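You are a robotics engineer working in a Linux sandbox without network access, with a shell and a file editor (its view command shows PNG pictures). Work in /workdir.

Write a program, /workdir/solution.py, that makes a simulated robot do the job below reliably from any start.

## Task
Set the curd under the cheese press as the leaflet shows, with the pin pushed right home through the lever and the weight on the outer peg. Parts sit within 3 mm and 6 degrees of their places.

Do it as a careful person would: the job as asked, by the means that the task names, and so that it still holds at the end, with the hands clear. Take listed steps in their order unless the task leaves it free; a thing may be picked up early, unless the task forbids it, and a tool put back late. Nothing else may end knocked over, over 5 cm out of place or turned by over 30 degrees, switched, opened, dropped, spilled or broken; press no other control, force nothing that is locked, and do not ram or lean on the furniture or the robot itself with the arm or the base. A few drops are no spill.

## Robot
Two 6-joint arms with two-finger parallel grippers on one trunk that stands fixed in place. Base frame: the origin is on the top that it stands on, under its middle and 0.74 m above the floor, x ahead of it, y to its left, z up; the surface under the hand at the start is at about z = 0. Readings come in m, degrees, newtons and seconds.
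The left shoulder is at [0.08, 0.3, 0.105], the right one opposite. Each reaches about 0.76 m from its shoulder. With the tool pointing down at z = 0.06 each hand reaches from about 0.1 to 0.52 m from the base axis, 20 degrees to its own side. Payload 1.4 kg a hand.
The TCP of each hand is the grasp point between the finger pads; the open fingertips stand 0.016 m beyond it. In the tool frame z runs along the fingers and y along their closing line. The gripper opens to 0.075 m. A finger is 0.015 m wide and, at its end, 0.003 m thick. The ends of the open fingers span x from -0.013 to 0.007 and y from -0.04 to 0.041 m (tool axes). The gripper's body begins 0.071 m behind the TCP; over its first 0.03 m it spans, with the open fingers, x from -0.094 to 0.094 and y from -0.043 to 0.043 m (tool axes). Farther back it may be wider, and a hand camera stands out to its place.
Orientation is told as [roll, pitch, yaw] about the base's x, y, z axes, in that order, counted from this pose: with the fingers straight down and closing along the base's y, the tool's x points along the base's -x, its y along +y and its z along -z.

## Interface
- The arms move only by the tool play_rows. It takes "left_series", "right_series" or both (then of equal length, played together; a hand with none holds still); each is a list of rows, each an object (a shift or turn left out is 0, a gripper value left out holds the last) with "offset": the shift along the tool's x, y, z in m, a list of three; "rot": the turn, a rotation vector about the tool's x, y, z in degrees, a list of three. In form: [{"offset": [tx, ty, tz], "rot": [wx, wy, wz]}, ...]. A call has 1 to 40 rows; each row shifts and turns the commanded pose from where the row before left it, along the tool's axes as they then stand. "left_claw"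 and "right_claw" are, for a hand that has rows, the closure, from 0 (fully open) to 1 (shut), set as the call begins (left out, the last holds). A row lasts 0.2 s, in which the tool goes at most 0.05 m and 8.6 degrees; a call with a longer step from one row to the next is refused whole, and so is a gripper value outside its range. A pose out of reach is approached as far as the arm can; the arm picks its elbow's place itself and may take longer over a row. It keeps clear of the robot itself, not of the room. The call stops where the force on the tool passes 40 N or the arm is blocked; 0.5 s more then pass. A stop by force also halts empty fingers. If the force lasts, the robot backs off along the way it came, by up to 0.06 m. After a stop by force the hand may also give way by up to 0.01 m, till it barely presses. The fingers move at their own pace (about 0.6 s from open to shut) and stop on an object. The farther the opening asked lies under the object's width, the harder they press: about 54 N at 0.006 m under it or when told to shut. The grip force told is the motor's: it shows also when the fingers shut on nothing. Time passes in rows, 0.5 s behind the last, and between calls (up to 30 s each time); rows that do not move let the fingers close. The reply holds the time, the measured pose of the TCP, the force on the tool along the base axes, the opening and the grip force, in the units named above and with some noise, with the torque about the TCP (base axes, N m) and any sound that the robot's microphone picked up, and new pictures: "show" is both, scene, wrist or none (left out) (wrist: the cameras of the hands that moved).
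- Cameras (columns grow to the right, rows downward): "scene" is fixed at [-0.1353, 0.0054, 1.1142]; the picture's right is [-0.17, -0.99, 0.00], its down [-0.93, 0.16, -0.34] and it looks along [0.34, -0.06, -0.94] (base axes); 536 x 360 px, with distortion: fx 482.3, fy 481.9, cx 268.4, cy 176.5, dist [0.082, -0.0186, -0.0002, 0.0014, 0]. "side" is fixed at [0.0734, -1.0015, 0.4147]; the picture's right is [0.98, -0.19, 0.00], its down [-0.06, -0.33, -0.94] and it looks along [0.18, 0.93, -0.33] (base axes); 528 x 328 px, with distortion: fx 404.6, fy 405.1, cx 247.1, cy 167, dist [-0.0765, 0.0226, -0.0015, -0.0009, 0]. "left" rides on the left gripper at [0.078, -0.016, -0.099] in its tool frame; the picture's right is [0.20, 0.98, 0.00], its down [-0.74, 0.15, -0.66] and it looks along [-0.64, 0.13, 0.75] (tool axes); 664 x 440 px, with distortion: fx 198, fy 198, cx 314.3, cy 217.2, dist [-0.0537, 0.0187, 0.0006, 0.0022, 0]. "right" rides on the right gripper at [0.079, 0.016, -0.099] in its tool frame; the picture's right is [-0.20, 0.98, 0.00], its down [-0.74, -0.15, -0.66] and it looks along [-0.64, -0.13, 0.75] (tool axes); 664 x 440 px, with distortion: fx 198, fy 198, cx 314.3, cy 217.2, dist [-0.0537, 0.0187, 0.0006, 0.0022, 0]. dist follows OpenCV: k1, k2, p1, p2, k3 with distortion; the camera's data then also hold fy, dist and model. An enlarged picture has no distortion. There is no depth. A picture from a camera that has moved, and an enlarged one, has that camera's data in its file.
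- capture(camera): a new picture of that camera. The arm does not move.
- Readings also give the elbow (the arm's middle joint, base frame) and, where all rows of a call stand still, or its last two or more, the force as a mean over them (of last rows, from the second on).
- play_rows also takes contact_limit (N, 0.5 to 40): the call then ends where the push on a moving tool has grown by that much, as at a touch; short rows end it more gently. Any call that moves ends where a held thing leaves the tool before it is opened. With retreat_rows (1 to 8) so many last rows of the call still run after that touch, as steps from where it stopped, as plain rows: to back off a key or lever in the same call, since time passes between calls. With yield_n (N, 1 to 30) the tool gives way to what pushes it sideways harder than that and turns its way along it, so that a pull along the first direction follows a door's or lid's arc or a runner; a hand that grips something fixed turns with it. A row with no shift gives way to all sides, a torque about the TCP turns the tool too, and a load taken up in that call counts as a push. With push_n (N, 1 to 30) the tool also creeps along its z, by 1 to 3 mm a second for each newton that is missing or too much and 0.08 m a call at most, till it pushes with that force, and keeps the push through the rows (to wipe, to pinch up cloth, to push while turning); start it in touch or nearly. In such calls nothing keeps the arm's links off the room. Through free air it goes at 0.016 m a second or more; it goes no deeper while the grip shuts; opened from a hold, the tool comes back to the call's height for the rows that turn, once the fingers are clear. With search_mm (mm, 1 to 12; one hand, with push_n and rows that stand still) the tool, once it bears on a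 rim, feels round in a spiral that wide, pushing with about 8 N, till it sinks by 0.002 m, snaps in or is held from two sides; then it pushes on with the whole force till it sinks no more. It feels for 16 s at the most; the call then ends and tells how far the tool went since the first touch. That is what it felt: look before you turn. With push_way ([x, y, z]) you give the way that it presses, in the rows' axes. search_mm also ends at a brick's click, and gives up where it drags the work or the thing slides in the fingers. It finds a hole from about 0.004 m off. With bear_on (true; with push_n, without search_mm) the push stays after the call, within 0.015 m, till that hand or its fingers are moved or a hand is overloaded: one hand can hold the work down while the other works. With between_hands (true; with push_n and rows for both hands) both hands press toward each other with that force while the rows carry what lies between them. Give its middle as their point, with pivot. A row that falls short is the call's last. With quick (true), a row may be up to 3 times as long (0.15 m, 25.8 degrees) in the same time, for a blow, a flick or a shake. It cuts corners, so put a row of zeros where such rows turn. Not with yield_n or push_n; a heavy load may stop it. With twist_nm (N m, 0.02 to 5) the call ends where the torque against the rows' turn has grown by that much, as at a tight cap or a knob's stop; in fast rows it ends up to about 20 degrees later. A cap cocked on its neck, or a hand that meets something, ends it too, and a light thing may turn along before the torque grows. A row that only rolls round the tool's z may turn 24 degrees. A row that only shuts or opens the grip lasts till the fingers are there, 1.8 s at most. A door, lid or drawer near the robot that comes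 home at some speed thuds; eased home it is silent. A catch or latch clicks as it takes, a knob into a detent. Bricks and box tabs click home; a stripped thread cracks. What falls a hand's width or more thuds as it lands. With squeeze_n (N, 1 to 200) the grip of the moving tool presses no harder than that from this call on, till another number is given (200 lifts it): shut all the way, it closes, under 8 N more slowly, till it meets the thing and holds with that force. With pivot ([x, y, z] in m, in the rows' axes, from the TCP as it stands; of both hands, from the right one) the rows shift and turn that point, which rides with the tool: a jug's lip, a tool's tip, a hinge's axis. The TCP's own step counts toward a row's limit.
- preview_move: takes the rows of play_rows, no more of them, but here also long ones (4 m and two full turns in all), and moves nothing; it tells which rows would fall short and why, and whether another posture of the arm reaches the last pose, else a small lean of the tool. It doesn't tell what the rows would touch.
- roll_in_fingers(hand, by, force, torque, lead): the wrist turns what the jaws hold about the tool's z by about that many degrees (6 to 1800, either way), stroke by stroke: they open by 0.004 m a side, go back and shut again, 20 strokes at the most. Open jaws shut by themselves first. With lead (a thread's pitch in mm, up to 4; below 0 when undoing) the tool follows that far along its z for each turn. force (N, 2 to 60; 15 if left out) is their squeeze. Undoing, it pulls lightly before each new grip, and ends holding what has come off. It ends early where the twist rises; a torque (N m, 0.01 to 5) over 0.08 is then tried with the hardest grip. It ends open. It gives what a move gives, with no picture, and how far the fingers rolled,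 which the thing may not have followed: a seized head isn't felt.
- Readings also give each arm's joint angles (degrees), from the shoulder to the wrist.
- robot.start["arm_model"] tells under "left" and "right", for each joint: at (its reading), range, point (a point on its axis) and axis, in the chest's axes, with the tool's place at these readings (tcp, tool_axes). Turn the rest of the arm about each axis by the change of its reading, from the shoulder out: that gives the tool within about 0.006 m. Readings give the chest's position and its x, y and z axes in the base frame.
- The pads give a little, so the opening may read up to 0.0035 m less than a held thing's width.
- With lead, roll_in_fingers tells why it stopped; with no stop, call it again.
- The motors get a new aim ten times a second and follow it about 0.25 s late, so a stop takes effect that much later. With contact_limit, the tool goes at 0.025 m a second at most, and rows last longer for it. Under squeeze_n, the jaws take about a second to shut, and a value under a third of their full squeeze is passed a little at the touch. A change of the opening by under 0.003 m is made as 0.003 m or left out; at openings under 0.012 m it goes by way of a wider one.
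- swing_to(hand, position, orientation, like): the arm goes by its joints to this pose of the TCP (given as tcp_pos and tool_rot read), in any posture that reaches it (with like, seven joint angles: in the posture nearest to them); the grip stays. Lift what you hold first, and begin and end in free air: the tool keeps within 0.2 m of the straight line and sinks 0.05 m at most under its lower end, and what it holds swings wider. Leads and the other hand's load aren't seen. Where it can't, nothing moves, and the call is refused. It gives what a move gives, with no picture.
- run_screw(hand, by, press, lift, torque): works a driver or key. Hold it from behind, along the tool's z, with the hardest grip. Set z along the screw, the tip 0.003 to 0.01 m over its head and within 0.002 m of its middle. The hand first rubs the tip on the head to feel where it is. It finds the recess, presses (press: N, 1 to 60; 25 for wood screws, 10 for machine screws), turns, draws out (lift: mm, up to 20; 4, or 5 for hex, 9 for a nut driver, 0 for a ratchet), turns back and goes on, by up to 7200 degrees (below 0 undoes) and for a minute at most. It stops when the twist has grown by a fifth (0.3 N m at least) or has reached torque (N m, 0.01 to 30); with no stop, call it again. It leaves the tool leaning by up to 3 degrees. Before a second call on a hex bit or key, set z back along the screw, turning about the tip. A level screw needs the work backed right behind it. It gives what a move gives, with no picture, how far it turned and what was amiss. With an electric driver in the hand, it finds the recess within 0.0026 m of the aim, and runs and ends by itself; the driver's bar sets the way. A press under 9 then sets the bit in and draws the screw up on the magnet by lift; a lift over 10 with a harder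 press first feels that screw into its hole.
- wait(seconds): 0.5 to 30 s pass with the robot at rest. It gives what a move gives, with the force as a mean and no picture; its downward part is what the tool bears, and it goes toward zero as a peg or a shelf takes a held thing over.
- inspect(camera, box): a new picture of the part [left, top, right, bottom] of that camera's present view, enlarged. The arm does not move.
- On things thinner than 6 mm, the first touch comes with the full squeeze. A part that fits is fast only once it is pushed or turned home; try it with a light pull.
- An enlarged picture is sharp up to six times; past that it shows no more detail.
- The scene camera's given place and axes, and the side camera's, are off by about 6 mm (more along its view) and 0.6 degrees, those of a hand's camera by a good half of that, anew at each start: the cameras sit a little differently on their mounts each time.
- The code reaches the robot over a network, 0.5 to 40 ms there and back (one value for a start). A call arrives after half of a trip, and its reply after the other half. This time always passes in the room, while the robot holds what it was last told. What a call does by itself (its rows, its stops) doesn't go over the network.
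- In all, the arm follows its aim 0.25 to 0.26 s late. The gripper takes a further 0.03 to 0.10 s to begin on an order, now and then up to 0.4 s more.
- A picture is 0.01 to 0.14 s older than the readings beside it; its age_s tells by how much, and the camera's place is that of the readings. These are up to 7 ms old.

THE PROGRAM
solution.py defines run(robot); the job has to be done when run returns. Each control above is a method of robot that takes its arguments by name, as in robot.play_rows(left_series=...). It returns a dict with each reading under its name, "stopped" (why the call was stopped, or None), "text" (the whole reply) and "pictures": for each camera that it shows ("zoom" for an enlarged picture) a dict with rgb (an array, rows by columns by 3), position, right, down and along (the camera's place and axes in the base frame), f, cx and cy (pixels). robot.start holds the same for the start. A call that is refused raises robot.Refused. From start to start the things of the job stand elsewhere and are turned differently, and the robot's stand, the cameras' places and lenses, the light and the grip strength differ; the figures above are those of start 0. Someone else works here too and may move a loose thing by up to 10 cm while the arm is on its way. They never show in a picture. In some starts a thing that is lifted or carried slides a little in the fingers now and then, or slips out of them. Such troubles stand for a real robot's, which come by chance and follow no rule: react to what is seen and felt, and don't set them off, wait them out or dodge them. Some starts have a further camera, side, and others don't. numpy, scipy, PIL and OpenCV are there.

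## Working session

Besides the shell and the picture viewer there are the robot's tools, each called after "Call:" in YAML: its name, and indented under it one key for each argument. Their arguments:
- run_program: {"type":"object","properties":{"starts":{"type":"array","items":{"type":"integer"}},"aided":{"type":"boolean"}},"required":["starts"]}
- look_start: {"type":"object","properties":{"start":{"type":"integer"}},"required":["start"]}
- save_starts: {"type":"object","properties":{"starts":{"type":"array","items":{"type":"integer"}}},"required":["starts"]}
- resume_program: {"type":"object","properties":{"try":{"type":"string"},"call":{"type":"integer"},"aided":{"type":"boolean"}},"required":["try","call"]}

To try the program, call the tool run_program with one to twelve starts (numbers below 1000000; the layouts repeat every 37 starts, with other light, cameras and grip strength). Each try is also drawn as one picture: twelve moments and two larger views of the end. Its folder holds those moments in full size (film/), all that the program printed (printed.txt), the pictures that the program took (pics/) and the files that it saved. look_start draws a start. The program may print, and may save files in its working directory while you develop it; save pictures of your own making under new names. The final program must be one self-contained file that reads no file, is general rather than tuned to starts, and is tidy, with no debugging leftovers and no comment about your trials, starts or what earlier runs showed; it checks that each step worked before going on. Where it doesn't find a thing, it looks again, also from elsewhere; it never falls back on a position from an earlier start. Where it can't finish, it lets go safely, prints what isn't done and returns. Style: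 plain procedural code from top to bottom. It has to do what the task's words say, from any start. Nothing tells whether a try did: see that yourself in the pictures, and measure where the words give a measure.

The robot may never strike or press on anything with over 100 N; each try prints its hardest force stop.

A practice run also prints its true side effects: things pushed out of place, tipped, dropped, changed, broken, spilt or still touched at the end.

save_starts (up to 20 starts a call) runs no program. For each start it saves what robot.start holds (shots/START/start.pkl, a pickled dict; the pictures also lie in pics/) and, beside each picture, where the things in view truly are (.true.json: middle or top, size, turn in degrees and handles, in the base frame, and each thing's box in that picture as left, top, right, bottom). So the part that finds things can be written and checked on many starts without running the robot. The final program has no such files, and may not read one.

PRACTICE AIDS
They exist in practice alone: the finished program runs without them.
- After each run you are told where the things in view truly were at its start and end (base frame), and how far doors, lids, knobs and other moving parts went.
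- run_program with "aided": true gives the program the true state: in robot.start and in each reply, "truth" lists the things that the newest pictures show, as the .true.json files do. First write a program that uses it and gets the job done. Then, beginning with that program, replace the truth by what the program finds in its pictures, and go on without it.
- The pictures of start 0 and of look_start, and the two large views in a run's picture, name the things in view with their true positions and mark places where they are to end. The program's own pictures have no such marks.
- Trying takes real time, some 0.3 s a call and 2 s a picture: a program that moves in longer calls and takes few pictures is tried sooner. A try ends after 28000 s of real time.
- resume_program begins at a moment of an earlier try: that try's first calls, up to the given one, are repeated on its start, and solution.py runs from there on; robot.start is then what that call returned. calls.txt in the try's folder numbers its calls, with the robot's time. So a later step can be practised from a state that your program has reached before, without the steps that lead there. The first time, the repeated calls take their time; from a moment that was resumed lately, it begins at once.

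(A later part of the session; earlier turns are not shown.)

```bash
cd /workdir; cat src/f_search.py src/g_survey.py
```

```text
# ---------------------------------------------------------------- finding things in a view

# Ranges of brightness, red over green and green over blue, as logarithms relative to the bare table.
COLOURS = {"wood": ((-1.6, 0.14, 0.14), (0.6, 0.42, 0.5)), "brass": ((-1.5, 0.05, 0.45), (0.8, 0.5, 1.8)),
           "orange": ((-1, 0.35, 0.42), (0.4, 0.6, 0.8)), "red": ((-1.5, 0.5, -0.25), (0.4, 2, 0.3)),
           "cream": ((0, -0.1, 0.03), (1.4, 0.1, 0.16)), "white": ((0.15, -0.14, -0.14), (1.4, 0.08, 0.08)),
           "grey": ((-2.5, -0.1, -0.12), (1.2, 0.12, 0.1)), "black": ((-3, -0.12, -0.14), (-0.25, 0.12, 0.08))}
TABLE, PLACE_STEP = np.array([(-0.02, -0.68), (0.7, 0.68)]), 0.0035
ANY_WAY, FACING = np.arange(0, 360, 20) * DEG, np.arange(-110, -69, 20) * DEG


def lying(name, rot=np.eye(4), lift=0.0, spins=(0,)):
    """Poses of a thing, turned so and resting at that height, with its first solid over the origin."""
    key = (rot @ BODIES[name]["solids"][0]["at"])[:3, 3]
    rest = shift((-key[0], -key[1], lift - carry(rot, BODIES[name]["skin"])[:, 2].min())) @ rot
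    return [turn(2, spin) @ rest for spin in spins]


USUAL_LIES = {name: lying(name) for name in ("dish", "mould", "follower", "rod", "weight", "slate")}
USUAL_LIES.update({name: lying(name, spins=FACING) for name in ("press", "leaflet", "cheeses")})
USUAL_LIES.update({name: lying(name, spins=ANY_WAY) for name in ("lever rest", "pin rest")})
USUAL_LIES["rod rest"] = lying("rod rest", spins=ANY_WAY[:5])
USUAL_LIES["curd"] = lying("curd") + lying("curd", lift=7 * MM) + lying("curd", turn(1, 13 * DEG), spins=ANY_WAY[::3])
USUAL_LIES["pin"] = lying("pin", turn(1, 90 * DEG), spins=ANY_WAY)
USUAL_LIES["lever"] = lying("lever", lift=14 * MM, spins=ANY_WAY)
ODD_LIES = {
    "dish": lying("dish", turn(1, 11 * DEG), spins=ANY_WAY[::2]),
    "mould": lying("mould", turn(1, 90 * DEG), spins=ANY_WAY[:9]),
    "curd": lying("curd", turn(1, 90 * DEG), spins=ANY_WAY[:9]),
    "follower": lying("follower", DOWN) + sum([lying("follower", turn(1, tilt * DEG), spins=ANY_WAY) for tilt in (20, 90, 120)], []),
    "rod": lying("rod", DOWN) + lying("rod", lift=6 * MM) + lying("rod", turn(1, 83 * DEG), spins=ANY_WAY),
    "lever": sum([lying("lever", turn(*how), spins=ANY_WAY)
                  for how in ((0, 0), (0, 70 * DEG), (0, -70 * DEG), (1, 5 * DEG), (1, -5 * DEG))], []),
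    "pin": lying("pin") + lying("pin", turn(1, 98 * DEG), spins=ANY_WAY) + lying("pin", turn(1, 90 * DEG), 13 * MM, ANY_WAY),
    "weight": lying("weight", DOWN) + lying("weight", turn(1, 90 * DEG), spins=ANY_WAY),
}
LEANING_LIES = {name: sum([lying(name, turn(1, tilt * DEG), spins=ANY_WAY if tilt % 180 else [0]) for tilt in range(0, most + 1, 10)], [])
                for name, most in dict(dish=50, mould=90, curd=90, follower=180, rod=180, pin=150, weight=180).items()}
LEANING_LIES["lever"] = sum([lying("lever", turn(1, pitch) @ turn(0, roll), spins=ANY_WAY)
                             for pitch, roll in grid(span(8, 4), span(70, 35)) * DEG], [])
FOUND, SURE = 0.38, 0.55


def table_colour(view, others):
    height, width = view["rgb"].shape[:2]
    pixel = grid(np.linspace(5, width - 5, 30), np.linspace(5, height - 5, 20))
    eye, rays = view["at"][:3, 3], rays_through(view, pixel)
    points = eye - rays * eye[2] / np.minimum(rays[:, 2:], -1e-3)
    bare = in_picture(view, pixel) & (abs(points[:, :2] - (0.3, 0)) < (0.4, 0.65)).all(1) & in_sight(eye, points, others + view["hiders"])
    return np.median(sample(view["log"], pixel[bare] if bare.sum() > 10 else pixel), axis=0)


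def toned(view, reference):
    """The view with its colours told relative to the bare table's."""
    tone = cv2.GaussianBlur(view["log"], (0, 0), 1.2)
    tone -= reference
    return dict(view, tone=cv2.transform(tone, np.array([[1 / 3, 1 / 3, 1 / 3], [1, -1, 0], [0, 1, -1]])))


def colour_mask(view, colour):
    if colour not in view["cache"]:
        view["cache"][colour] = cv2.inRange(view["tone"], *COLOURS[colour])
    return view["cache"][colour]


def colour_match(view, shape, frame, others):
    """The share of a shape's visible surface that has its colours, and the share of the shape that is in view."""
    eye, skin, others = view["at"][:3, 3], carry(frame, shape["skin"]), others + view["hiders"]
    corners = pixels(view, skin)
    shown = in_picture(view, corners) & in_sight(eye, skin + 2 * MM * unit(eye - skin), others)
    pixel = grid(*np.linspace(corners.min(0).clip(0), np.minimum(corners.max(0), view["rgb"].shape[1::-1]), 36).T)
    rays = rays_through(view, pixel)
    depths = np.array([ray_depth(solid, eye, rays, 0.5 * MM) for solid in placed(shape["solids"], frame)])
    hit = np.isfinite(depths.min(0)) & in_picture(view, pixel)
    hit[hit] = in_sight(eye, eye + rays[hit] * (depths.min(0)[hit, None] - 2 * MM), others)
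    right = np.concatenate([sample(colour_mask(view, solid["colour"]), pixel[hit & (depths.argmin(0) == k)])
                            for k, solid in enumerate(shape["solids"]) if solid["colour"]])
    return right.sum() / 255 / max(len(right), 1), shown.mean()


def scan(view, shape, seed, frames, others, blur):
    """How well the shape's edges match the view at each of the poses near the seed."""
    points, _, normal, weight = outline(view, shape, seed, others)
    if len(points) < 8:
        return np.zeros(len(frames))
    few = np.linspace(0, len(points) - 1, min(len(points), 70)).round().astype(int)
    sizes, local, total = pixel_sizes(view, points[few]), carry(inverse(seed), points), np.zeros(len(frames))
    for size in np.unique(sizes):
        band = few[sizes == size]
        for batch in batches(len(frames), 1000):
            total[batch] += edge_match(view, pixels(view, carry(frames[batch], local[band])), normal[band], blur / size) @ weight[band]
    return total / max(weight[few].sum(), 20)


def spun(shape, seed, places, step, half_turn):
    """The seed pose with its first solid moved to each of the places, and spun a little about it."""
    key = (seed @ shape["solids"][0]["at"])[:3, 3]
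    reach = np.linalg.norm((carry(seed, shape["skin"]) - key)[:, :2], axis=1).max()
    spins = turn(2, span(half_turn, 1.5 * step / reach)) @ shift(-key) @ seed
    return (shift(places)[:, None] @ spins).reshape(-1, 4, 4)


def depths_over(solids, places, height, way, inset=0.0):
    """How far it is to the nearest solid, straight up or down from this height over each place."""
    starts, depths = np.pad(places, ((0, 0), (0, 1)), constant_values=height), np.full(len(places), np.inf)
    for solid in solids:
        near = np.linalg.norm(places - solid["at"][:2, 3], axis=1) < solid["size"] - inset
        depths[near] = np.minimum(depths[near], ray_depth(solid, starts[near], way, inset) - inset)
    return depths


def relief(solids):
    """The height of the things on the table, as an image with a pixel for each step of the search."""
    columns, rows = np.ceil((TABLE[1] - TABLE[0]) / PLACE_STEP).astype(int)
    places = grid(range(rows), range(columns))[:, ::-1] * PLACE_STEP + TABLE[0]
    return (0.12 - depths_over(solids, places, 0.12, -Z, -MM)).clip(0).reshape(rows, columns).astype(np.float32)


def height_at(ground, places):
    return sample(ground, (places - TABLE[0]) / PLACE_STEP)


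def perches(name, lie, places, ground):
    """The places, with heights, at which a part that lies so is borne at both its ends."""
    skin = carry(lie, BODIES[name]["skin"])
    below = grid(*[np.arange(low, high, PLACE_STEP) for low, high in zip(skin.min(0)[:2], skin.max(0)[:2])])
    underside = depths_over(placed(BODIES[name]["solids"], lie), below, 0, Z)
    ahead = (below - middle_of(name, lie)[:2]) @ (lie[:3, 0] if name == "lever" else np.cross(lie[:3, 1], Z))[:2]
    lifts = []
    for half in (ahead > 0, ahead <= 0):
        half &= np.isfinite(underside)
        lifts.append(np.concatenate([(height_at(ground, some[:, None] + below[half]) - underside[half]).max(1)
                                     for some in np.array_split(places, 1 + len(places) // 2000)]))
    lift = np.maximum(*lifts)
    return np.c_[places, lift][(abs(lifts[0] - lifts[1]) < 4 * MM) & (lift < 0.1)]


def backdrop(view, points, others):
    """A discount for points that show against a known thing, whose edges may deceive."""
    eye = view["at"][:3, 3]
    behind = eye + (points - eye) * (eye[2] - MM) / np.maximum(eye[2] - points[:, 2:], 0.02)
    return np.where(in_sight(eye, behind, others + view["hiders"]), 1, 0.7)


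def candidates(view, name, lies, places, others, step, ground):
    """The best-matching poses, spread over the places, where the thing's colour shows."""
    shape, eye = BODIES[name], view["at"][:3, 3]
    key_solid = shape["solids"][0]
    mask = cv2.blur(colour_mask(view, key_solid["colour"]), (9, 9))
    found, free = [], {}
    for lie in lies:
        height = round((lie @ key_solid["at"])[2, 3], 3)
        if height not in free or ground is not None:
            keys = height * Z + (np.pad(places, ((0, 0), (0, 1))) if ground is None else perches(name, lie, places, ground))
            keys = keys[(sample(mask, pixels(view, keys)) > 100) & in_picture(view, pixels(view, keys))]
            keys = keys[in_sight(eye, keys, others + view["hiders"], -2 * MM)]
            free[height] = keys, backdrop(view, keys, others)
        keys, discount = free[height]
        patches = keys // (0.2 * eye[2]) @ (1, 100, 10000)
        for patch in np.unique(patches):
            here = patches == patch
            seed = shift(np.r_[keys[here, :2].mean(0), keys[here, 2].max() - height]) @ lie
            frames = spun(shape, seed, keys[here], step, 9 * DEG * (len(lies) > 1))
            scores = scan(view, shape, seed, frames, others, 0.7 * step).reshape(here.sum(), -1) * discount[here, None]
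            found.append((scores.max(), frames[scores.argmax()].copy()))
    found.sort(key=lambda item: -item[0])
    return [frame for _, frame in found[:40 + len(lies) // 4] if not overlaps(name, frame, others)][:8 + len(lies) // 8]


def merit(view, name, frame, others, share):
    """How sure it is that the thing lies so, from 0 to 1."""
    shape = BODIES[name]
    colours, shown = colour_match(view, shape, frame, others)
    edges = scan(view, shape, frame, frame[None], others, MM)[0]
    discount = backdrop(view, carry(frame, shape["skin"]), others).mean()
    return (share + max(edges, 0)) / 2 * min(1, 0.2 + 1.3 * colours) * min(1, 0.3 + 0.9 * shown) * discount


def overlaps(name, frame, others):
    """Whether a thing would be partly inside another."""
    skin = carry(frame, BODIES[name]["skin"])
    near = [solid for solid in others if distance_to(solid, frame[:3, 3]) < 2 * BODIES[name]["size"]]
    depth = np.min([distance_to(solid, skin) for solid in near] + [np.ones(len(skin))], axis=0)
    return depth.min() < -6 * MM or (depth < -0.5 * MM).mean() > 0.15


def search(view, name, lies, places, others, step=PLACE_STEP, ground=None):
    """Search for a thing that lies in one of these ways at one of the places, on the table or the given ground.

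    Gives the best find's merit and pose.
    """
    shape, best, leeway = BODIES[name], (0, None), 1 if ground is None else 2.5
    for frame in candidates(view, name, lies, places, others, step, ground):
        key = (frame @ shape["solids"][0]["at"])[:3, 3]
        frames = spun(shape, frame, key + grid(span(step, step / 3), span(step, step / 3), [0]), step / 3, 2 * DEG)
        frame = frames[scan(view, shape, frame, frames, others, step / 4).argmax()]
        prior = frame, spread(np.array([5, 5, 1.5 * leeway]) * MM, np.array([2 * leeway, 2 * leeway, 5]) * DEG)
        frame, _, share = fit_pose(shape, frame, view, others, prior, (2, 1.5, 1) + (1, 1) * (ground is not None))
        best = max(best, (merit(view, name, frame, others, share), frame), key=lambda item: item[0])
    return best


def search_any_way(view, name, places, others):
    """Search for a thing as it usually lies; failing that, as it may lie after a fall, and then on other things or against them."""
    best = search(view, name, USUAL_LIES[name], places, others)
    if name in ODD_LIES and best[0] < SURE:
        worth, frame = search(view, name, ODD_LIES[name], places, others)
        best = max(best, (0.9 * worth, frame), key=lambda find: find[0])
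    if name in ODD_LIES and best[0] < 0.5:
        ground, mask = relief(others), colour_mask(view, BODIES[name]["solids"][0]["colour"])
        uneven = height_at(cv2.dilate(ground, np.ones((1 + 2 * int(BODIES[name]["size"] / PLACE_STEP),) * 2)), places) > 0
        coloured = np.any([sample(mask, pixels(view, np.pad(places, ((0, 0), (0, 1))) + z * Z))
                           for z in np.arange(0.01, 0.12, 0.01)], axis=0)
        worth, frame = search(view, name, LEANING_LIES[name], places[uneven & coloured], others, ground=ground)
        say("  leaning", name, round(best[0], 2), round(0.9 * worth, 2))  #dbg
        best = max(best, (0.9 * worth, frame), key=lambda find: find[0])
    return best


def refit(view, name, frame, others):
    """Fit a thing anew that is about where it was thought to be. Gives its merit, its pose and the share of its edges found."""
    shape, tilts = BODIES[name], span(1, 1) * 4 * MM / BODIES[name]["size"]
    turns = grid([0], span(6, 2) * DEG, span(4, 2) * DEG) if name == "lever" else grid(tilts, tilts, [0])
    turned = frame @ shift(shape["middle"]) @ twist(np.pad(turns, ((0, 0), (3, 0)))) @ shift(-shape["middle"])
    starts, fits = [frame], []
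    for height in span(0.014, 0.007):
        frames = shift(grid(span(0.012, 0.002), span(0.012, 0.002), [height]))[:, None] @ turned
        above = carry(turned, shape["skin"])[..., 2].min(1) + height > -5 * MM
        if above.any():
            scores = scan(view, shape, frame, frames[:, above].reshape(-1, 4, 4), others, 1.5 * MM).reshape(len(frames), -1)
            starts.append(frames[:, above].reshape(-1, 4, 4)[(scores - 0.2 * abs(turns[above]).sum(1)).argmax()])
    for start in starts:
        prior = start, spread_at(start, start @ shift(shape["middle"]), spread((4 * MM, 4 * MM, 3 * MM), 3 * DEG))
        fitted, _, share = fit_pose(shape, start, view, others, prior, (4, 3, 2, 1.5, 1, 0.7))
        fits.append((merit(view, name, fitted, others, share) * (1 if start is frame else 0.95), fitted, share))
    return max(fits, key=lambda fit: fit[0])


# ---------------------------------------------------------------- the scene camera

SEARCH_ORDER = ("leaflet", "cheeses", "dish", "curd", "lever", "follower", "pin", "slate", "weight", "mould",
                "pin rest", "rod rest", "lever rest", "rod")
# The room that the arms may use, about the press.
WALLS = [block((450, -900, 0), (650, 900, 900)), block((-700, 680, 0), (650, 900, 900)), block((-700, -950, 0), (650, -750, 900))]


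def robot_solids(cell):
    return TRUNK + [solid for arm in cell["arms"].values() for solid in arm_solids(arm)]


def table_places(step):
    return grid(*[np.arange(low, high, step) for low, high in TABLE.T])


def scene_view(cell):
    """The table as the scene camera shows it, joined from enlarged pictures."""
    robot, picture = cell["robot"], cell["robot"].start["pictures"]["scene"]
    view = make_view(picture, cell["scene"], [])
    pixel = pixels(view, np.pad(table_places(0.02), ((0, 0), (0, 1))))
    pixel = pixel[in_picture(view, pixel)]
    size = np.array(picture["rgb"].shape[1::-1])
    tile = size * 1.1 * MM / pixel_sizes(view, 0.3 * X)
    low, high = pixel.min(0), pixel.max(0)
    counts = np.ceil((high - low) / tile / 0.95).astype(int)
    tiles = []
    for corner in grid(*[np.linspace(low[k], high[k] - tile[k], counts[k]) for k in (0, 1)]):
        if ((pixel > corner) & (pixel < corner + tile)).all(1).sum() > 3:
            box = np.r_[corner - 4, corner + tile + 4].clip(0, np.tile(size, 2)).round().astype(int).tolist()
            tiles.append(robot.inspect(camera="scene", box=box)["pictures"]["zoom"])
    view = plan_view(tiles, cell["scene"], robot_solids(cell))
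    return toned(view, table_colour(view, thing_solids(cell)))


def levelled(frame):
    """The pose set upright on the table."""
    return shift(frame[:3, 3] * (1, 1, 0)) @ turn(2, np.arctan2(frame[1, 0], frame[0, 0]))


def tidy_pose(name, frame):
    """A turned part's pose with its y axis level, and quite upright if it nearly is."""
    if name == "lever" or name not in ODD_LIES:
        return frame
    axis, middle = frame[:3, 2], BODIES[name]["middle"]
    if abs(axis[2]) > np.cos(3 * DEG):
        axis = Z * np.sign(axis[2])
    rot = turn(2, np.arctan2(axis[1], axis[0])) @ turn(1, np.arccos(axis[2]))
    return shift(middle_of(name, frame)) @ rot @ shift(-middle)


def find_press(cell, view):
    """Find the press, and correct the scene camera so that the press stands level and the arms' feet are where they belong."""
    worth, press = search(view, "press", USUAL_LIES["press"], table_places(0.008), [], 0.008)
    if worth < 0.25:
        raise Trouble("the press is not to be seen")
    prior = press, spread((0.01, 0.01, 0.015), np.array([0.7, 0.7, 3]) * DEG)
    press = fit_pose(BODIES["press"], press, view, [], prior, (4, 3, 2, 2, 1, 1))[0]
    mend = levelled(press) @ inverse(press)
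    level = dict(view, at=mend @ view["at"], hiders=MAST + [solid for arm in cell["arms"].values() for solid in arm_solids(arm)])
    nudges = grid(span(0.045, 0.002), span(0.045, 0.002), [0], [0], [0], span(1.2 * DEG, 0.3 * DEG))
    feet = twist(nudges[(scan(level, FEET, np.eye(4), twist(nudges), [], 2 * MM) - 150 * nudges[:, 5] ** 2).argmax()])
    feet, _, share = fit_pose(FEET, feet, level, [], (feet, spread((0.01, 0.01, 1e-5), (1e-5, 1e-5, 0.3 * DEG))), (3, 2, 1))
    say("feet", np.round(untwist(feet) * UNITS, 1), round(share, 2))  #dbg
    if share > 0.4:
        mend = inverse(feet) @ mend
    view["at"], cell["scene"] = mend @ view["at"], mend @ cell["scene"]
    cell["things"]["press"] = levelled(mend @ press)
    cell["walls"] = placed(WALLS, shift(cell["things"]["press"][:3, 3]))


def find_things(cell, view, names):
    """Find these things anew; doubtful finds yield to sure ones. One that does not show is taken to be hidden where it was."""
    before, doubtful = {name: cell["things"].pop(name) for name in names if name in cell["things"]}, {}
    for name in names:
        places = table_places(PLACE_STEP)
        for empty in cell["empty"].get(name, []):
            places = places[np.linalg.norm(places - empty[:2], axis=1) > 0.02]
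        worth, frame = search_any_way(view, name, places, thing_solids(cell))
        cell.setdefault("worth", {})[name] = worth  #dbg
        if worth > FOUND:
            (cell["things"] if worth > SURE else doubtful)[name] = tidy_pose(name, frame)
    for name, frame in doubtful.items():
        if not overlaps(name, frame, thing_solids(cell)):
            cell["things"][name] = frame
    for name, frame in before.items():
        cell["things"].setdefault(name, frame)


def survey(cell):
    """Lean both arms back, and find all that is not yet in the press."""
    for arm in cell["arms"].values():
        park(cell, arm)
    view = scene_view(cell)
    if "press" not in cell["things"]:
        find_press(cell, view)
    find_things(cell, view, [name for name in SEARCH_ORDER if name not in cell["fitted"]])
    say("survey", {k: round(float(v), 2) for k, v in cell["worth"].items()})  #dbg
    snap("survey", view, cell["things"])  #dbg
```

```bash
cd /workdir; cat src/h_hand.py
```

```text
# ---------------------------------------------------------------- the hands' cameras

CLEAR_RAY = unit(np.array([0, -0.4, 1]))


def ready_arms(cell):
    return [arm for arm in cell["arms"].values() if arm["calibrated"]]


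def hand_view(cell, arm, points):
    """A picture from a hand's camera, enlarged so that it just shows the points."""
    lens, at = cell["robot"].start["pictures"][arm["hand"]], tool_pose(arm) @ camera_mount(arm)
    local = carry(inverse(at), points)
    flat = (local[:, :2] / np.maximum(local[:, 2:], 0.02)).clip(-1.8, 1.8)
    matrix = np.array([[lens["f"], 0, lens["cx"]], [0, lens["f"], lens["cy"]], [0, 0, 1]])
    size = np.array(lens["rgb"].shape[1::-1])
    pixel = cv2.projectPoints(np.pad(flat, ((0, 0), (0, 1)), constant_values=1), 0 * X, 0 * X, matrix, np.array(lens["dist"]))[0]
    pixel = pixel[:, 0].clip(0, size)
    half = size / 2 * np.clip(((np.ptp(pixel, axis=0) + 16) / size).max(), 1 / 6, 1)
    middle = ((pixel.min(0) + pixel.max(0)) / 2).clip(half, size - half)
    box = np.r_[middle - half, middle + half].round().astype(int).tolist()
    picture = cell["robot"].inspect(camera=arm["hand"], box=box)["pictures"]["zoom"]
    hiders = TRUNK + list(COLUMNS.values()) + placed(gripper_solids(max(arm["gap"], 0)), tool_pose(arm))
    view = make_view(picture, at, hiders)
    if not arm["calibrated"]:
        arm["tones"].append(table_colour(view, thing_solids(cell)))
    return toned(view, np.median(arm["tones"], axis=0))


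def surroundings(name, frame, margin):
    """Points that take in a thing with a margin round it."""
    return (carry(frame, BODIES[name]["skin"])[:, None] + margin * np.vstack([np.eye(3), -np.eye(3)])).reshape(-1, 3)


def visible_others(cell, arm, name):
    held = placed(BODIES[arm["held"]]["solids"], tool_pose(arm) @ arm["grip"]) if arm["held"] not in (None, name) else []
    return thing_solids(cell, [name]) + held


def camera_spread(view, frame, along, about):
    """Covariance of a thing's apparent pose, from that of the camera."""
    return spread_at(frame, view["at"], spread(along, about))


def sight_press(cell, arm, view, roughly):
    """Where the press appears to be in a hand's view, what the view tells of that, and the share of its edges found."""
    shape, press, others = BODIES["press"], cell["things"]["press"], visible_others(cell, arm, "press")
    if not roughly:
        prior = press, camera_spread(view, press, 1.2 * MM, 0.3 * DEG)
        return fit_pose(shape, press, view, others, prior, (4, 2.5, 1.5, 1, 1))
    turns = np.pad(grid(span(8, 0.7), span(8, 0.7), span(7.5, 1.5)) * DEG, ((0, 0), (3, 0)))
    frames = view["at"] @ twist(turns) @ inverse(view["at"]) @ press
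    frame = frames[scan(view, shape, press, frames, [], 3 * MM).argmax()]
    prior = frame, camera_spread(view, frame, 15 * MM, 3 * DEG)
    return fit_pose(shape, frame, view, [], prior, (10, 7, 5, 3, 2, 1.5, 1, 1))


def fit_errors(arm, press):
    """The arm's errors that best explain all its sightings of the press."""
    q, seen, weights = [np.array(column) for column in zip(*arm["sightings"])]

    def misfits(scaled):
        trial = dict(arm, errors=USUAL_ERRORS + scaled * ERROR_SPREAD, load=0)
        gaps = gap_between(press, true_frames(trial, q)[-1] @ camera_mount(trial) @ seen)
        return np.r_[(weights @ gaps[..., None]).ravel(), scaled]

    best = least_squares(misfits, (arm["errors"] - USUAL_ERRORS) / ERROR_SPREAD, loss="soft_l1", f_scale=2, max_nfev=15)
    arm["errors"] = USUAL_ERRORS + best.x * ERROR_SPREAD
    say("  misfit", np.round(np.linalg.norm(best.fun[:-24].reshape(-1, 6), axis=1), 1))  #dbg


def lookouts(cell, arm, point, near, far):
    """Free postures in which the hand's camera has the point in clear view."""
    toward = np.arctan2(*(point - SHOULDER[arm["hand"]])[1::-1])
    q = cell["dice"].uniform([-55, -25, 35, 105, -45, -85], [55, 70, 145, 180, 45, 85], (30000, 6)) * DEG + (toward, 0, 0, 0, 0, 0)
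    q[:, 3] -= q[:, 1] + q[:, 2]
    q = q[joint_room(arm, q) > 8 * DEG]
    cameras = true_frames(arm, q)[-1] @ camera_mount(arm)
    local = carry(inverse(cameras), [point])[:, 0]
    distance = np.linalg.norm(local, axis=1)
    good = (unit(local) @ CLEAR_RAY > 0.95) & (distance > near) & (distance < far) & (cameras[:, 2, 3] - point[2] > 0.5 * distance)
    q = q[good][:300]
    return q[clearance(arm, q, obstacles(cell, arm)) > (0.03 if arm["calibrated"] else 0.055)]


def viewpoints(cell, arm, name, frame):
    """Two postures, unlike each other, from which the hand's camera sees a part well."""
    middle, near = middle_of(name, frame), 0.12 + 0.6 * BODIES[name]["size"]
    options = lookouts(cell, arm, middle, near, near + 0.12)[:60]
    eyes = (true_frames(arm, options)[-1] @ camera_mount(arm))[:, :3, 3]
    shown = np.array([in_sight(eye, carry(frame, BODIES[name]["skin"]), thing_solids(cell, [name])).mean() for eye in eyes])
    end_on = (unit(eyes - middle) @ frame[:3, :3]) ** 2 @ ((0.9, 0, 0.4) if name == "lever" else (0, 0, 0.7))
    worth = shown * (1 - end_on) / (1 + 0.5 * joint_distance(options, arm["q"]))
    for _ in range(min(2, len(options))):
        best = worth.argmax()
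        yield options[best]
        worth *= np.where(np.linalg.norm(eyes - eyes[best], axis=1) < 0.08, 0.3, 1)


def calibrate(cell, arm):
    """Look at the press from postures as unlike each other as can be, and fit the arm's errors to what is seen."""
    press = cell["things"]["press"]
    middle = press[:3, 3] + 0.05 * Z
    options = lookouts(cell, arm, middle, 0.2, max(0.36, 0.75 * np.linalg.norm(middle - SHOULDER[arm["hand"]])))
    visited = [np.r_[np.median(options[:, 0]), READY[1:]]]
    for _ in range(14):
        unlike = np.linalg.norm((options[:, None] - visited) * (1.3, 1, 1, 1.3, 1.3, 0.8), axis=2).min(1)
        goal = options[unlike.argmin() if len(visited) == 1 else unlike.argmax()]
        visited.append(goal)
        travel(cell, arm, goal)
        view = hand_view(cell, arm, surroundings("press", press, 0.04 if len(arm["sightings"]) < 3 else 0.015))
        frame, told, share = sight_press(cell, arm, view, True)
        say("calibrate", arm["hand"], np.degrees(arm["q"]).round(), np.round(gap_between(press, frame) * UNITS, 1), round(share, 2))  #dbg
        snap("cal", view, {"press": frame}, q=arm["q"])  #dbg
        if share > 0.5:
            doubt = np.linalg.inv(told + np.eye(6)) + camera_spread(view, frame, 0.3 * MM, 0.08 * DEG)
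            arm["sightings"].append((arm["q"], inverse(view["at"]) @ frame, np.linalg.inv(np.linalg.cholesky(doubt))))
            fit_errors(arm, press)
        if len(arm["sightings"]) == 9:
            break
    if len(arm["sightings"]) < 4:
        raise Trouble(f"the {arm['hand']} hand's camera does not make out the press")
    arm["calibrated"] = True
    say("errors", np.round(arm["errors"] * np.r_[[1 / DEG] * 12, UNITS, UNITS], 2))  #dbg


def search_near(cell, arm, name, point, radius):
    """Search the hand's view for a part round about a point. Gives the best find's merit and pose."""
    others = visible_others(cell, arm, name)
    view = hand_view(cell, arm, point + grid([-radius, 0, radius], [-radius, 0, radius], [0, 0.04]))
    places = table_places(PLACE_STEP)
    worth, frame = search_any_way(view, name, places[np.linalg.norm(places - point[:2], axis=1) < 1.15 * radius], others)
    say("search near", name, round(worth, 2))  #dbg
    snap("wide_" + name, view, {name: frame})  #dbg
    return worth, frame


def look_again(cell, arm, name):
    """Update a loose part's pose with the hand's camera, looking round about if it has been moved. Tells if it was still there."""
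    frame = cell["things"][name]
    middle = middle_of(name, frame)
    view = hand_view(cell, arm, surroundings(name, frame, 0.02))
    worth, found, _ = refit(view, name, frame, visible_others(cell, arm, name))
    say("look", name, round(worth, 2), np.round(gap_between(frame, found) * UNITS, 1), np.round(carry(found, [BODIES[name]["middle"]])[0] * 1000, 1))  #dbg
    snap("look_" + name, view, {name: found})  #dbg
    rival, elsewhere = search_near(cell, arm, name, middle * (1, 1, 0), 0.1 + BODIES[name]["size"]) if worth < SURE else (0, None)
    if max(worth, rival) < FOUND:
        del cell["things"][name]
        cell["empty"].setdefault(name, []).append((frame @ BODIES[name]["solids"][0]["at"])[:3, 3])
        cell["lost at"] = middle * (1, 1, 0)
        raise Trouble(f"the {name} is not where it was")
    there = worth > max(FOUND, rival - 0.05)
    cell["things"][name] = tidy_pose(name, found if there else elsewhere)
    return there


def look_around(cell, name):
    """Search for a part with the hands' cameras, beginning where the scene camera does not see the table."""
    places = np.pad(table_places(0.02), ((0, 0), (0, 1)), constant_values=0.015)
    places = places[abs(places[:, 1] - cell["things"]["press"][1, 3]) < 0.66]
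    hiders = robot_solids(cell) + thing_solids(cell)
    view = make_view(cell["robot"].start["pictures"]["scene"], cell["scene"], [])
    wanted = np.where(in_sight(cell["scene"][:3, 3], places, hiders) & in_picture(view, pixels(view, places)), 1.0, 5.0)
    wanted *= np.min([distance_to(solid, places) for solid in hiders], axis=0) > 0
    wanted *= 1 + 20 * np.exp(-(np.linalg.norm(places - cell["lost at"], axis=1) / 0.15) ** 2)
    near = np.linalg.norm(places[::3, None] - places, axis=2) < 0.15
    for _ in range(20):
        best = (near @ wanted).argmax()
        point = places[3 * best] * (1, 1, 0)
        arm = min(ready_arms(cell), key=lambda arm: abs(np.linalg.norm(point - SHOULDER[arm["hand"]]) - 0.33))
        make_way(cell, arm)
        options = lookouts(cell, arm, point, 0.22, 0.38)
        wanted[near[best]] *= 0.3
        if len(options):
            travel(cell, arm, options[0])
            worth, frame = search_near(cell, arm, name, point, 0.17)
            if worth > FOUND:
                cell["things"][name] = tidy_pose(name, frame)
                return
            wanted[near[best] & in_sight((tool_pose(arm) @ camera_mount(arm))[:3, 3], places, thing_solids(cell) + TRUNK)] *= 0.1
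    raise Trouble(f"the {name} is nowhere to be seen")


def fit_held(view, shape, start, pads, others, doubt):
    """Fit a held part, which can slide and swing about the pads. Gives how well it fits, and its pose."""
    frame, _, share = fit_pose(shape, start, view, others, (start, spread_at(start, pads, doubt)), (3, 2, 1.5, 1, 0.7, 0.5))
    colours, shown = colour_match(view, shape, frame, others)
    return share * min(1, 0.5 + colours) * min(1, 0.4 + 1.5 * shown), frame


def measure_grip(cell, arm):
    """Find how the held part sits in the fingers, where it may have slid or swung. Tells if it was made out."""
    name, tool = arm["held"], tool_pose(arm)
    if not holding(arm):
        raise Trouble(f"the {name} is no longer held as it should be")
    shape, guess, others = BODIES[name], tool @ arm["grip"], thing_solids(cell)
    if name == "curd":
        shape = squeezed_curd(arm["grip"][1, :3], arm["gap"] / arm["width"])
    pads = tool @ PADS
    doubt = spread(np.array([3, 1.5, 3]) * MM, np.array([3 if arm["width"] < 5 * MM else 1, 4, 1]) * DEG, tool[:3, :3])
    view = hand_view(cell, arm, surroundings(name, guess, 0.01))
    worth, frame = fit_held(view, shape, guess, pads, others, doubt)
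    snap("grip_" + name, view, dict(cell["things"], **{name: frame}), tool=tool, gap=arm["gap"], guess=guess, width=arm["width"], name=name)  #dbg
    first = worth  #dbg
    for slide, swings, lead in ((0.01, [0], 0.05), (0.03, span(80, 20), 0.15)):
        if worth > 0.75:
            break
        if slide > 0.01:
            view = hand_view(cell, arm, surroundings(name, guess, slide))
            worth = fit_held(view, shape, frame, pads, others, doubt / 25)[0]
        slips = grid(span(slide, 0.002), [0], span(slide, 0.002), [0], span(11 * DEG, 1.5 * MM / shape["size"]), [0])
        rivals = []
        for swing in swings:
            seed = pads @ turn(1, swing * DEG) @ inverse(pads) @ guess
            frames = pads @ twist(slips) @ inverse(pads) @ seed
            scores = scan(view, shape, seed, frames, others, 1.2 * MM) - np.linalg.norm(slips * (3, 0, 3, 0, 0.2, 0), axis=1)
            rivals.append(fit_held(view, shape, frames[scores.argmax()], pads, others, doubt))
        rival = max(rivals, key=lambda fit: fit[0])
        if rival[0] > worth + lead:
            worth, frame = rival
        snap("gripw_" + name, view, dict(cell["things"], **{name: rival[1]}), tool=tool, gap=arm["gap"], guess=guess, width=arm["width"], name=name) if slide > 0.01 else 0  #dbg
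    say("grip", name, round(first, 2), round(worth, 2), np.round(untwist(inverse(pads) @ frame @ inverse(guess) @ pads) * UNITS, 1), arm["gap"])  #dbg
    if worth > 0.35:
        arm["grip"] = inverse(tool) @ frame
    return worth > 0.35


def press_offset(cell, arm):
    """How the press appears displaced to this arm as it now stands, and the covariance of that."""
    press = cell["things"]["press"]
    view = hand_view(cell, arm, surroundings("press", press, 0.005))
    seen, told, _ = sight_press(cell, arm, view, False)
    say("press", round(_, 2), np.round(gap_between(press, seen) * UNITS, 1))  #dbg
    snap("press", view, {"press": seen}, q=arm["q"])  #dbg
    doubt = np.linalg.inv(told + np.linalg.inv(camera_spread(view, press, 1.2 * MM, 0.3 * DEG)))
    return seen @ inverse(press), doubt + camera_spread(view, press, 0.2 * MM, 0.05 * DEG)


def view_on_press(cell, arm, name, offset):
    """A close view of a thing on the press, its expected pose in that view, and what may hide it."""
    frame = offset @ cell["things"][name]
    view = hand_view(cell, arm, surroundings(name, frame, 0.012))
    others = placed(thing_solids(cell, [name]), offset) + visible_others(dict(cell, things={}), arm, name)
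    return view, frame, others


def sight_host(cell, arm, name, offset, doubt):
    """Where a thing that is to take the next part appears to this arm, given how the press appears to it."""
    if name == "press":
        return offset @ cell["things"][name]
    view, frame, others = view_on_press(cell, arm, name, offset)
    along, about = ((0.6, 0.6, 0.5), (0.4, 0.25, 1.5)) if name == "lever" else ((0.7, 0.7, 0.3), 0.3)
    doubt = spread_at(frame, cell["things"]["press"], doubt) + spread(np.array(along) * MM, np.array(about) * DEG, frame[:3, :3])
    shape, reaches = BODIES[name], (3, 2, 1.5, 1, 0.7)
    found, _, share = fit_pose(shape, frame, view, others, (frame, doubt), (6, 5, 4) * (name == "lever") + reaches)
    if name == "lever":  # it may have swung in the fork
        frames = frame @ twist(np.pad(grid(span(2, 0.25), span(4, 0.25)) * DEG, ((0, 0), (4, 0))))
        start = frames[scan(view, shape, frame, frames, others, 1.5 * MM).argmax()]
        rival, _, rival_share = fit_pose(shape, start, view, others, (start, doubt), reaches)
        say("  swung", round(share, 2), round(rival_share, 2), np.round(gap_between(frame, rival) * UNITS, 1))  #dbg
        if rival_share > share + 0.1:
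            found, share = rival, rival_share
    say("host", name, round(share, 2), np.round(gap_between(frame, found) * UNITS, 1))  #dbg
    snap("host_" + name, view, {name: found})  #dbg
    if share < 0.3:
        cell["upset"] = True
        raise Trouble(f"the {name} is no longer in its place")
    # The play in the stack's joints is used to keep it over the middle of the press.
    inward = ((offset @ cell["things"]["press"])[:3, 3] - found[:3, 3]) * (1, 1, 0) * (name != "lever")
    return shift(unit(inward) * min(np.linalg.norm(inward), 0.7 * MM)) @ found


def fit_in_mould(view, seat, others):
    """Fit the curd within the little play that the mould leaves it. Gives its pose and the share of its edges found."""
    shape, frames = BODIES["curd"], shift(grid(span(2 * MM, MM), span(2 * MM, MM), [0])) @ seat
    starts = frames[np.argsort(-scan(view, shape, seat, frames, others, 0.5 * MM))[:3]]
    fits = [fit_pose(shape, start, view, others, (start, spread(MM, DEG)), (2, 1.5, 1, 0.7)) for start in starts]
    return max(fits, key=lambda fit: fit[2])[::2]


def sight_placed(cell, arm, name):
    """Update the pose of a part that should be in its seat, or forget it if it does not show there."""
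    offset, _ = press_offset(cell, arm)
    cell["things"][name] = seat_of(cell, name)
    view, frame, others = view_on_press(cell, arm, name, offset)
    if name == "curd":
        found, share = fit_in_mould(view, frame, others)
        shows = share > 0.5
    else:
        _, found, share = refit(view, name, frame, others)
        shows = share > 0.4 and colour_match(view, BODIES[name], found, others)[0] > 0.25
    say("placed", name, shows, np.round(share, 2), np.round(untwist(inverse(frame) @ found) * UNITS, 1))  #dbg
    snap("on_" + name, view, dict(cell["things"], **{name: found}), name=name, guess=frame)  #dbg
    cell["things"][name] = inverse(offset) @ found
    if not shows:
        del cell["things"][name]
```

```bash
cd /workdir; cat src/i_plan.py
```

```text
# ---------------------------------------------------------------- the parts, and how to hold them

def hold(merit, width, point, depth, ways=np.eye(4)):
    """Grips (tool poses in a part's frame) that close on a point of it, so far up the fingers, with any lean. In mm."""
    pad = np.array([1.25 - depth / 2, 0, 16 - depth]) * MM
    grips = (shift(np.array(point) * MM) @ ways).reshape(-1, 1, 4, 4) @ turn(1, np.arange(0, 360, 10) * DEG) @ shift(-pad)
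    return [(grip, width * MM, merit) for grip in grips.reshape(-1, 4, 4)]


def part(host, seat, entry, squeeze, mass, *holds):
    """A part goes into its seat on the host over the last stretch (entry, in mm) of its way there."""
    return dict(host=host, seat=seat, entry=entry * MM, squeeze=squeeze, mass=mass, holds=[np.array(c) for c in zip(*sum(holds, []))])


BY_ENDS = turn(0, 90 * DEG)
EITHER_WAY = turn(2, np.radians([0, 180]))
PARTS = {
    "dish": part("press", shift(20 * MM * Z), 6, 30, 0.1, hold(0, 3.5, (0, 48.7, 15), 7), hold(0, 3.5, (0, -48.7, 15), 7)),
    "mould": part("dish", shift(3.7 * MM * Z), 19, 25, 0.1, hold(0, 60, (0, 0, 52), 12), hold(-0.15, 60, (0, 0, 59), 7),
                  hold(-1, 3.5, (0, 28.5, 61), 8), hold(-1, 3.5, (0, -28.5, 61), 8)),
    "curd": part("mould", np.eye(4), 70, 4, 0.1, hold(0, 50.4, (0, 0, 41), 6), hold(-2, 48, (0, 0, 24), 4, BY_ENDS)),
    "follower": part("mould", shift(48 * MM * Z), 22, 30, 0.03, hold(0, 24, (0, 0, 29), 7), hold(-0.1, 24, (0, 0, 31), 4),
                     hold(-1.5, 52, (0, 0, 7), 4)),
    "rod": part("follower", shift(22 * MM * Z), 14, 30, 0.08, hold(0, 24, (0, 0, 41), 8), hold(-0.1, 24, (0, 0, 41), 5),
                hold(-0.7, 18, (0, 0, 24), 5), hold(-2, 44, (0, 0, 22), 5, BY_ENDS)),
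    "lever": part("press", shift(HINGE), 30, 50, 0.1,
                  *[hold(worth, 14, (x, 0, 0), 7, EITHER_WAY) for x, worth in ((60, -0.45), (80, -0.2), (100, 0), (120, -0.8))],
                  *[hold(-0.5, 22, (x, 0, 0), 5, BY_ENDS @ EITHER_WAY) for x in (45, 65, 120, 132)]),
    "pin": part("press", shift(HINGE - 20.7 * MM * Y) @ turn(0, -np.pi / 2), 47, 60, 0.03, hold(0, 20, (0, 0, -12), 7),
                hold(-0.1, 20, (0, 0, -12), 4), hold(-0.7, 8, (0, 0, 12), 4), hold(-2, 67, (0, 0, 13.6), 6, BY_ENDS)),
    "weight": part("lever", shift((PEGS[1], 0, 14 * MM)), 16, 60, 0.5, hold(0, 45, (0, 0, 26), 14), hold(-0.2, 45, (0, 0, 30), 9),
                   hold(-2, 45, (0, 0, 22.5), 12, BY_ENDS)),
}
SPINS = {name: turn(2, np.arange(0, 1 if name == "lever" else 360, 15) * DEG) for name in PARTS}
# Tool poses, in the pin's frame, at which the shut fingertips meet the back of its head.
PUSHES = shift(-20 * MM * Z) @ turn(1, span(60, 15) * DEG) @ shift(np.array([-1, 0, -16]) * MM)
HOVER = 12 * MM
# The lever goes in level or, where the hand cannot rise so high, with this share of its way made by rocking on the rod.
ROCKS = np.array([0, 0.4, 0.75])
ROD_TOP = shift((0.102, 0, -0.011))
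# How the weight moves as the lever takes its load.
SAG = np.array([0.5 * MM, 0, -4.5 * MM, 0, 1.5 * DEG, 0])


def opening(width):
    return np.where(width < 10 * MM, 14.5 * MM, np.minimum(OPEN, width + 13 * MM))


def holding(arm):
    return 0.6 * arm["width"] < arm["gap"] < arm["width"] + 3.5 * MM


def swung(angle):
    """The tool turned about its closing line through the pads."""
    return PADS @ turn(1, angle) @ inverse(PADS)


def held_grips(arm, swings=(0,)):
    return inverse(arm["grip"]) @ swung(swings), np.full(len(swings), arm["width"])


def seat_of(cell, name):
    return cell["things"][PARTS[name]["host"]] @ PARTS[name]["seat"]


def way_out(name, seat):
    """The direction in which a part leaves its seat."""
    return -seat[:3, 2] if name == "pin" else seat[:3, 2]


def backed_out(name, seat, stretch):
    """The poses that a part may have so far out of its seat."""
    if name == "lever":
        return seat @ shift(stretch * np.outer(1 - ROCKS, Z)) @ ROD_TOP @ turn(1, stretch * ROCKS / 0.087) @ inverse(ROD_TOP)
    return shift(stretch * way_out(name, seat)) @ seat @ SPINS[name]


def seat_error(name, seat, frame):
    """How far a part stands out of its seat, how far it is beside it, and its tilt."""
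    local = inverse(seat) @ frame
    tilt = np.linalg.norm(untwist(local)[3:]) if name == "lever" else np.arccos(min(local[2, 2], 1))
    return (frame[:3, 3] - seat[:3, 3]) @ way_out(name, seat), np.linalg.norm(local[:2, 3]), tilt


def rate_routes(cell, arm, name, routes, able, gaps):
    """How comfortable it is for the arm to pass through each route of tool poses (grips x spins); -inf if it cannot."""
    scores = np.full(able.shape, -np.inf)
    q = joints_for(arm, routes[able])
    room = joint_room(arm, q).min(-1)
    reached = room > -5 * DEG
    able[able] = reached
    if able.any():
        q, room, tools = q[reached], room[reached], routes[able][:, 0]
        other = cell["arms"][HANDS[arm["hand"] == "left"]]
        solids = TRUNK + cell["walls"] + arm_solids(dict(other, q=LEANING_BACK[-1])) + thing_solids(cell, [name])
        frames = true_frames(arm, q.reshape(-1, 6))
        pairs = finger_pair(np.repeat(gaps[able.nonzero()[0]], q.shape[1]))
        own = np.minimum(own_clearance(frames, pairs), own_clearance(frames, PALM_BALLS)) + 8 * MM
        rest = np.min([link_clearance(frames, solids), ball_clearance(frames[-1], PALM_BALLS, solids), own], axis=0)
        fingers, rest = [values.reshape(len(q), -1).min(1) for values in (ball_clearance(frames[-1], pairs, solids, 0.01), rest)]
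        ease = np.minimum(room / (15 * DEG), 1) + np.minimum(fingers / (5 * MM), 1) + np.minimum(rest / 0.025, 1)
        strain = abs(q[:, 0, 4:] * (0.15, 0.08)).sum(1) + 0.3 * abs(np.arccos(-tools[:, 2, 2].clip(-1, 1)) - 20 * DEG)
        strain += 3 * (np.linalg.norm(tools[:, :3, 3] - SHOULDER[arm["hand"]], axis=1) - 0.42).clip(0)
        for shunned, reach, cost in arm["shunned"]:
            strain += np.where(miss(tools, shunned) < reach, cost, 0)
        tight = (room < 4 * DEG) | (fingers < 0.8 * MM) | (rest < 7 * MM)
        scores[able] = np.where((fingers > -1.5 * MM) & (rest > 2 * MM), ease - strain - 2 * tight + 25 * room.clip(None, 0), -np.inf)
    return scores


def on_table_ratings(cell, arm, name, frame, grips, widths):
    """Ratings for taking a part from this pose or setting it down there, and the routes from there outward."""
    tools = frame @ SPINS[name] @ grips[:, None]
    routes = np.stack([tools, shift(0.04 * Z) @ tools, tools @ shift(-0.02 * Z), tools @ shift(-0.06 * Z)], 2)
    slant = abs(tools[..., 2, 1])
    return rate_routes(cell, arm, name, routes, (tools[..., 2, 2] < -0.2) & (slant < 0.55), opening(widths)) - 1.5 * slant, routes


def held_back(name, grips):
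    """How far above its seat the curd is let go, as the fingers do not fit into the mould."""
    if name != "curd":
        return np.zeros(len(grips))
    return PARTS[name]["entry"] + 4 * MM - carry(grips, FINGER_BALLS[:, :3])[..., 2].min(1)


def seat_ratings(cell, arm, name, grips, widths):
    """Ratings for putting a part into its seat, and the routes from there outward."""
    seat, entry, short = seat_of(cell, name), PARTS[name]["entry"], held_back(name, grips)
    rocks, retreat = (ROCKS, 0.02) if name == "lever" else (np.zeros(1), 0.045)
    lowest = shift(short[:, None, None] * Z) @ backed_out(name, seat, 3 * MM * (name == "pin")) @ grips[:, None]
    hover = backed_out(name, seat, entry + HOVER) @ grips[:, None]
    routes = np.stack([lowest, lowest @ shift(-retreat / 2 * Z), lowest @ shift(-retreat * Z),
                       shift(0.022 * np.outer(1 - rocks, Z)) @ hover, hover], 2)
    able = (lowest[..., 2, 2] < 0.3) & (short < 0.75 * entry)[:, None]
    ratings = rate_routes(cell, arm, name, routes, able, opening(widths)) - 0.8 * rocks
    if name == "pin":  # seen end on, the camera cannot tell how it points
        ratings -= 6 * (abs(unit(carry(grips, [MOUNT[arm["hand"]][:3, 3]]))[..., 2]) - 0.75).clip(0)
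    return ratings, routes


def usable_holds(name):
    """The grips in which only the fingers' pads meet the part, with their widths and merits."""
    grips, widths, merits = PARTS[name]["holds"]
    solids, lifted = placed(BODIES[name]["solids"], shift(Z)), shift(Z) @ grips
    free = np.min([ball_clearance(lifted @ shift(-back * Z), balls, solids)
                   for back in (0, 0.02) for balls in (PALM_BALLS, finger_pair(opening(widths)))], axis=0) > 1.5 * MM
    near_lens = 0.06 - ball_clearance(lifted, PALM_BALLS[-2:] * (1, 1, 1, 0), solids)
    return grips[free], widths[free], (merits - 25 * near_lens)[free]


def best_agreed(cell, arm, ratings, routes):
    """The index of the best-rated route to which the robot agrees, or None. It becomes the arm's aim."""
    ratings = ratings.copy()
    stand_up(cell, arm)
    for _ in range(40):
        best = np.unravel_index(ratings.argmax(), ratings.shape)
        if ratings[best] == -np.inf:
            break
        arm["aim"] = routes[best][0]
        if robot_agrees(cell, arm, routes[best][0]) and robot_agrees(cell, arm, routes[best][-1]):
            say("plan", arm["hand"], round(ratings[best], 2), best[0], np.degrees(joints_for(arm, arm["aim"])).round(), "vetoes", _)  #dbg
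            return best
        arm["shunned"].append((arm["aim"], 16 * MM, np.inf))
        ratings[miss(routes[:, :, 0], arm["aim"]) < 16 * MM] = -np.inf
    return None


def plan_take(cell, arm, name, spot, looks):
    """The best route for taking a part in order to put it into its seat, or down at a spot, and the part's width there.

    With each look at the part, it keeps more to the route that it has.
    """
    grips, widths, merits = usable_holds(name)
    taking, routes = on_table_ratings(cell, arm, name, cell["things"][name], grips, widths)
    putting, _ = seat_ratings(cell, arm, name, grips, widths) if spot is None else on_table_ratings(cell, arm, name, spot, grips, widths)
    ratings = taking + (putting.max(1) + merits)[:, None]
    if looks:
        ratings -= np.minimum(30 * looks * miss(routes[:, :, 0], arm["aim"]), 0.7) + 0.3 * (widths != arm["width"])[:, None]
    best = best_agreed(cell, arm, ratings, routes)
    if best is None:
        raise Trouble(f"the {name} cannot be taken as planned")
    return routes[best], widths[best[0]]


def free_spots(cell, name, lies, near):
    """Poses on the table in which a part would lie well clear of everything, roughly in order of their distance from a point."""
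    places = cell["dice"].uniform((0.1, -0.45, 0), (0.5, 0.45, 0), (900, 3))
    places = places[np.argsort(np.linalg.norm(places - near, axis=1) + cell["dice"].uniform(0, 0.25, len(places)))]
    frames = shift(places) @ np.array(lies)[cell["dice"].integers(len(lies), size=len(places))]
    skin = carry(frames, BODIES[name]["skin"][::3])
    solids = TRUNK + BASES + cell["walls"] + thing_solids(cell, [name])
    return frames[np.min([distance_to(solid, skin).min(1) for solid in solids], axis=0) > 0.025]


def steady_lies(name):
    return USUAL_LIES[name] if name == "pin" else lying(name, spins=ANY_WAY if name == "lever" else [0])


def side_lies(name, frame):
    """Lies on its side, for a part that is not the right way up."""
    return lying(name, turn(1, (83 if name == "rod" else 90) * DEG), spins=ANY_WAY) if frame[2, 2] < 0.7 and name != "lever" else []


def choose_move(cell, name, later):
    """The arm that is to take a part, and a spot to set it down at if it is better taken from there to its seat.

    Later is the cell as it will be at the part's turn.
    """
    grips, widths, merits = usable_holds(name)
    arms, frame = ready_arms(cell), cell["things"][name]

    def taking(state, at):
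        return np.array([on_table_ratings(state, arm, name, at, grips, widths)[0].max(1) for arm in arms])

    seating = np.array([seat_ratings(later, arm, name, grips, widths)[0].max(1) for arm in arms]) + merits
    now = taking(cell, frame)
    direct = ((now if later is cell else taking(later, frame)) + seating).max(1)
    best = direct.max() + 1.5 + cell["relays"], arms[(direct - [0.3 * parked(arm) for arm in arms]).argmax()], None
    between = 0.22 * X + np.mean([SHOULDER[arms[ratings.max(1).argmax()]["hand"]] for ratings in (now, seating)], axis=0) * (1, 1, 0)
    for lies, count, cost in ((steady_lies(name), 90, 0), (side_lies(name, frame), 40, 2)):
        if lies and best[0] < 5 - cost and now.max() > -np.inf:
            for tried, spot in enumerate(free_spots(later, name, lies, between)[:count]):
                there = taking(later, spot)
                first, second = (now + there + merits).max(1), (there + seating).max()
                rating = min(first.max() + 0.5, max(second, -5 - 10 * np.linalg.norm(spot[:3, 3] - between))) - cost
                if rating > best[0]:
                    best = rating, arms[first.argmax()], spot
                if best[0] > 5.5 - 0.04 * tried:
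                    break
    say("choose", name, direct.round(2), round(best[0], 2), best[1]["hand"], None if best[2] is None else np.round(untwist(best[2]) * UNITS))  #dbg
    return (None, None) if best[0] == -np.inf else best[1:]
```

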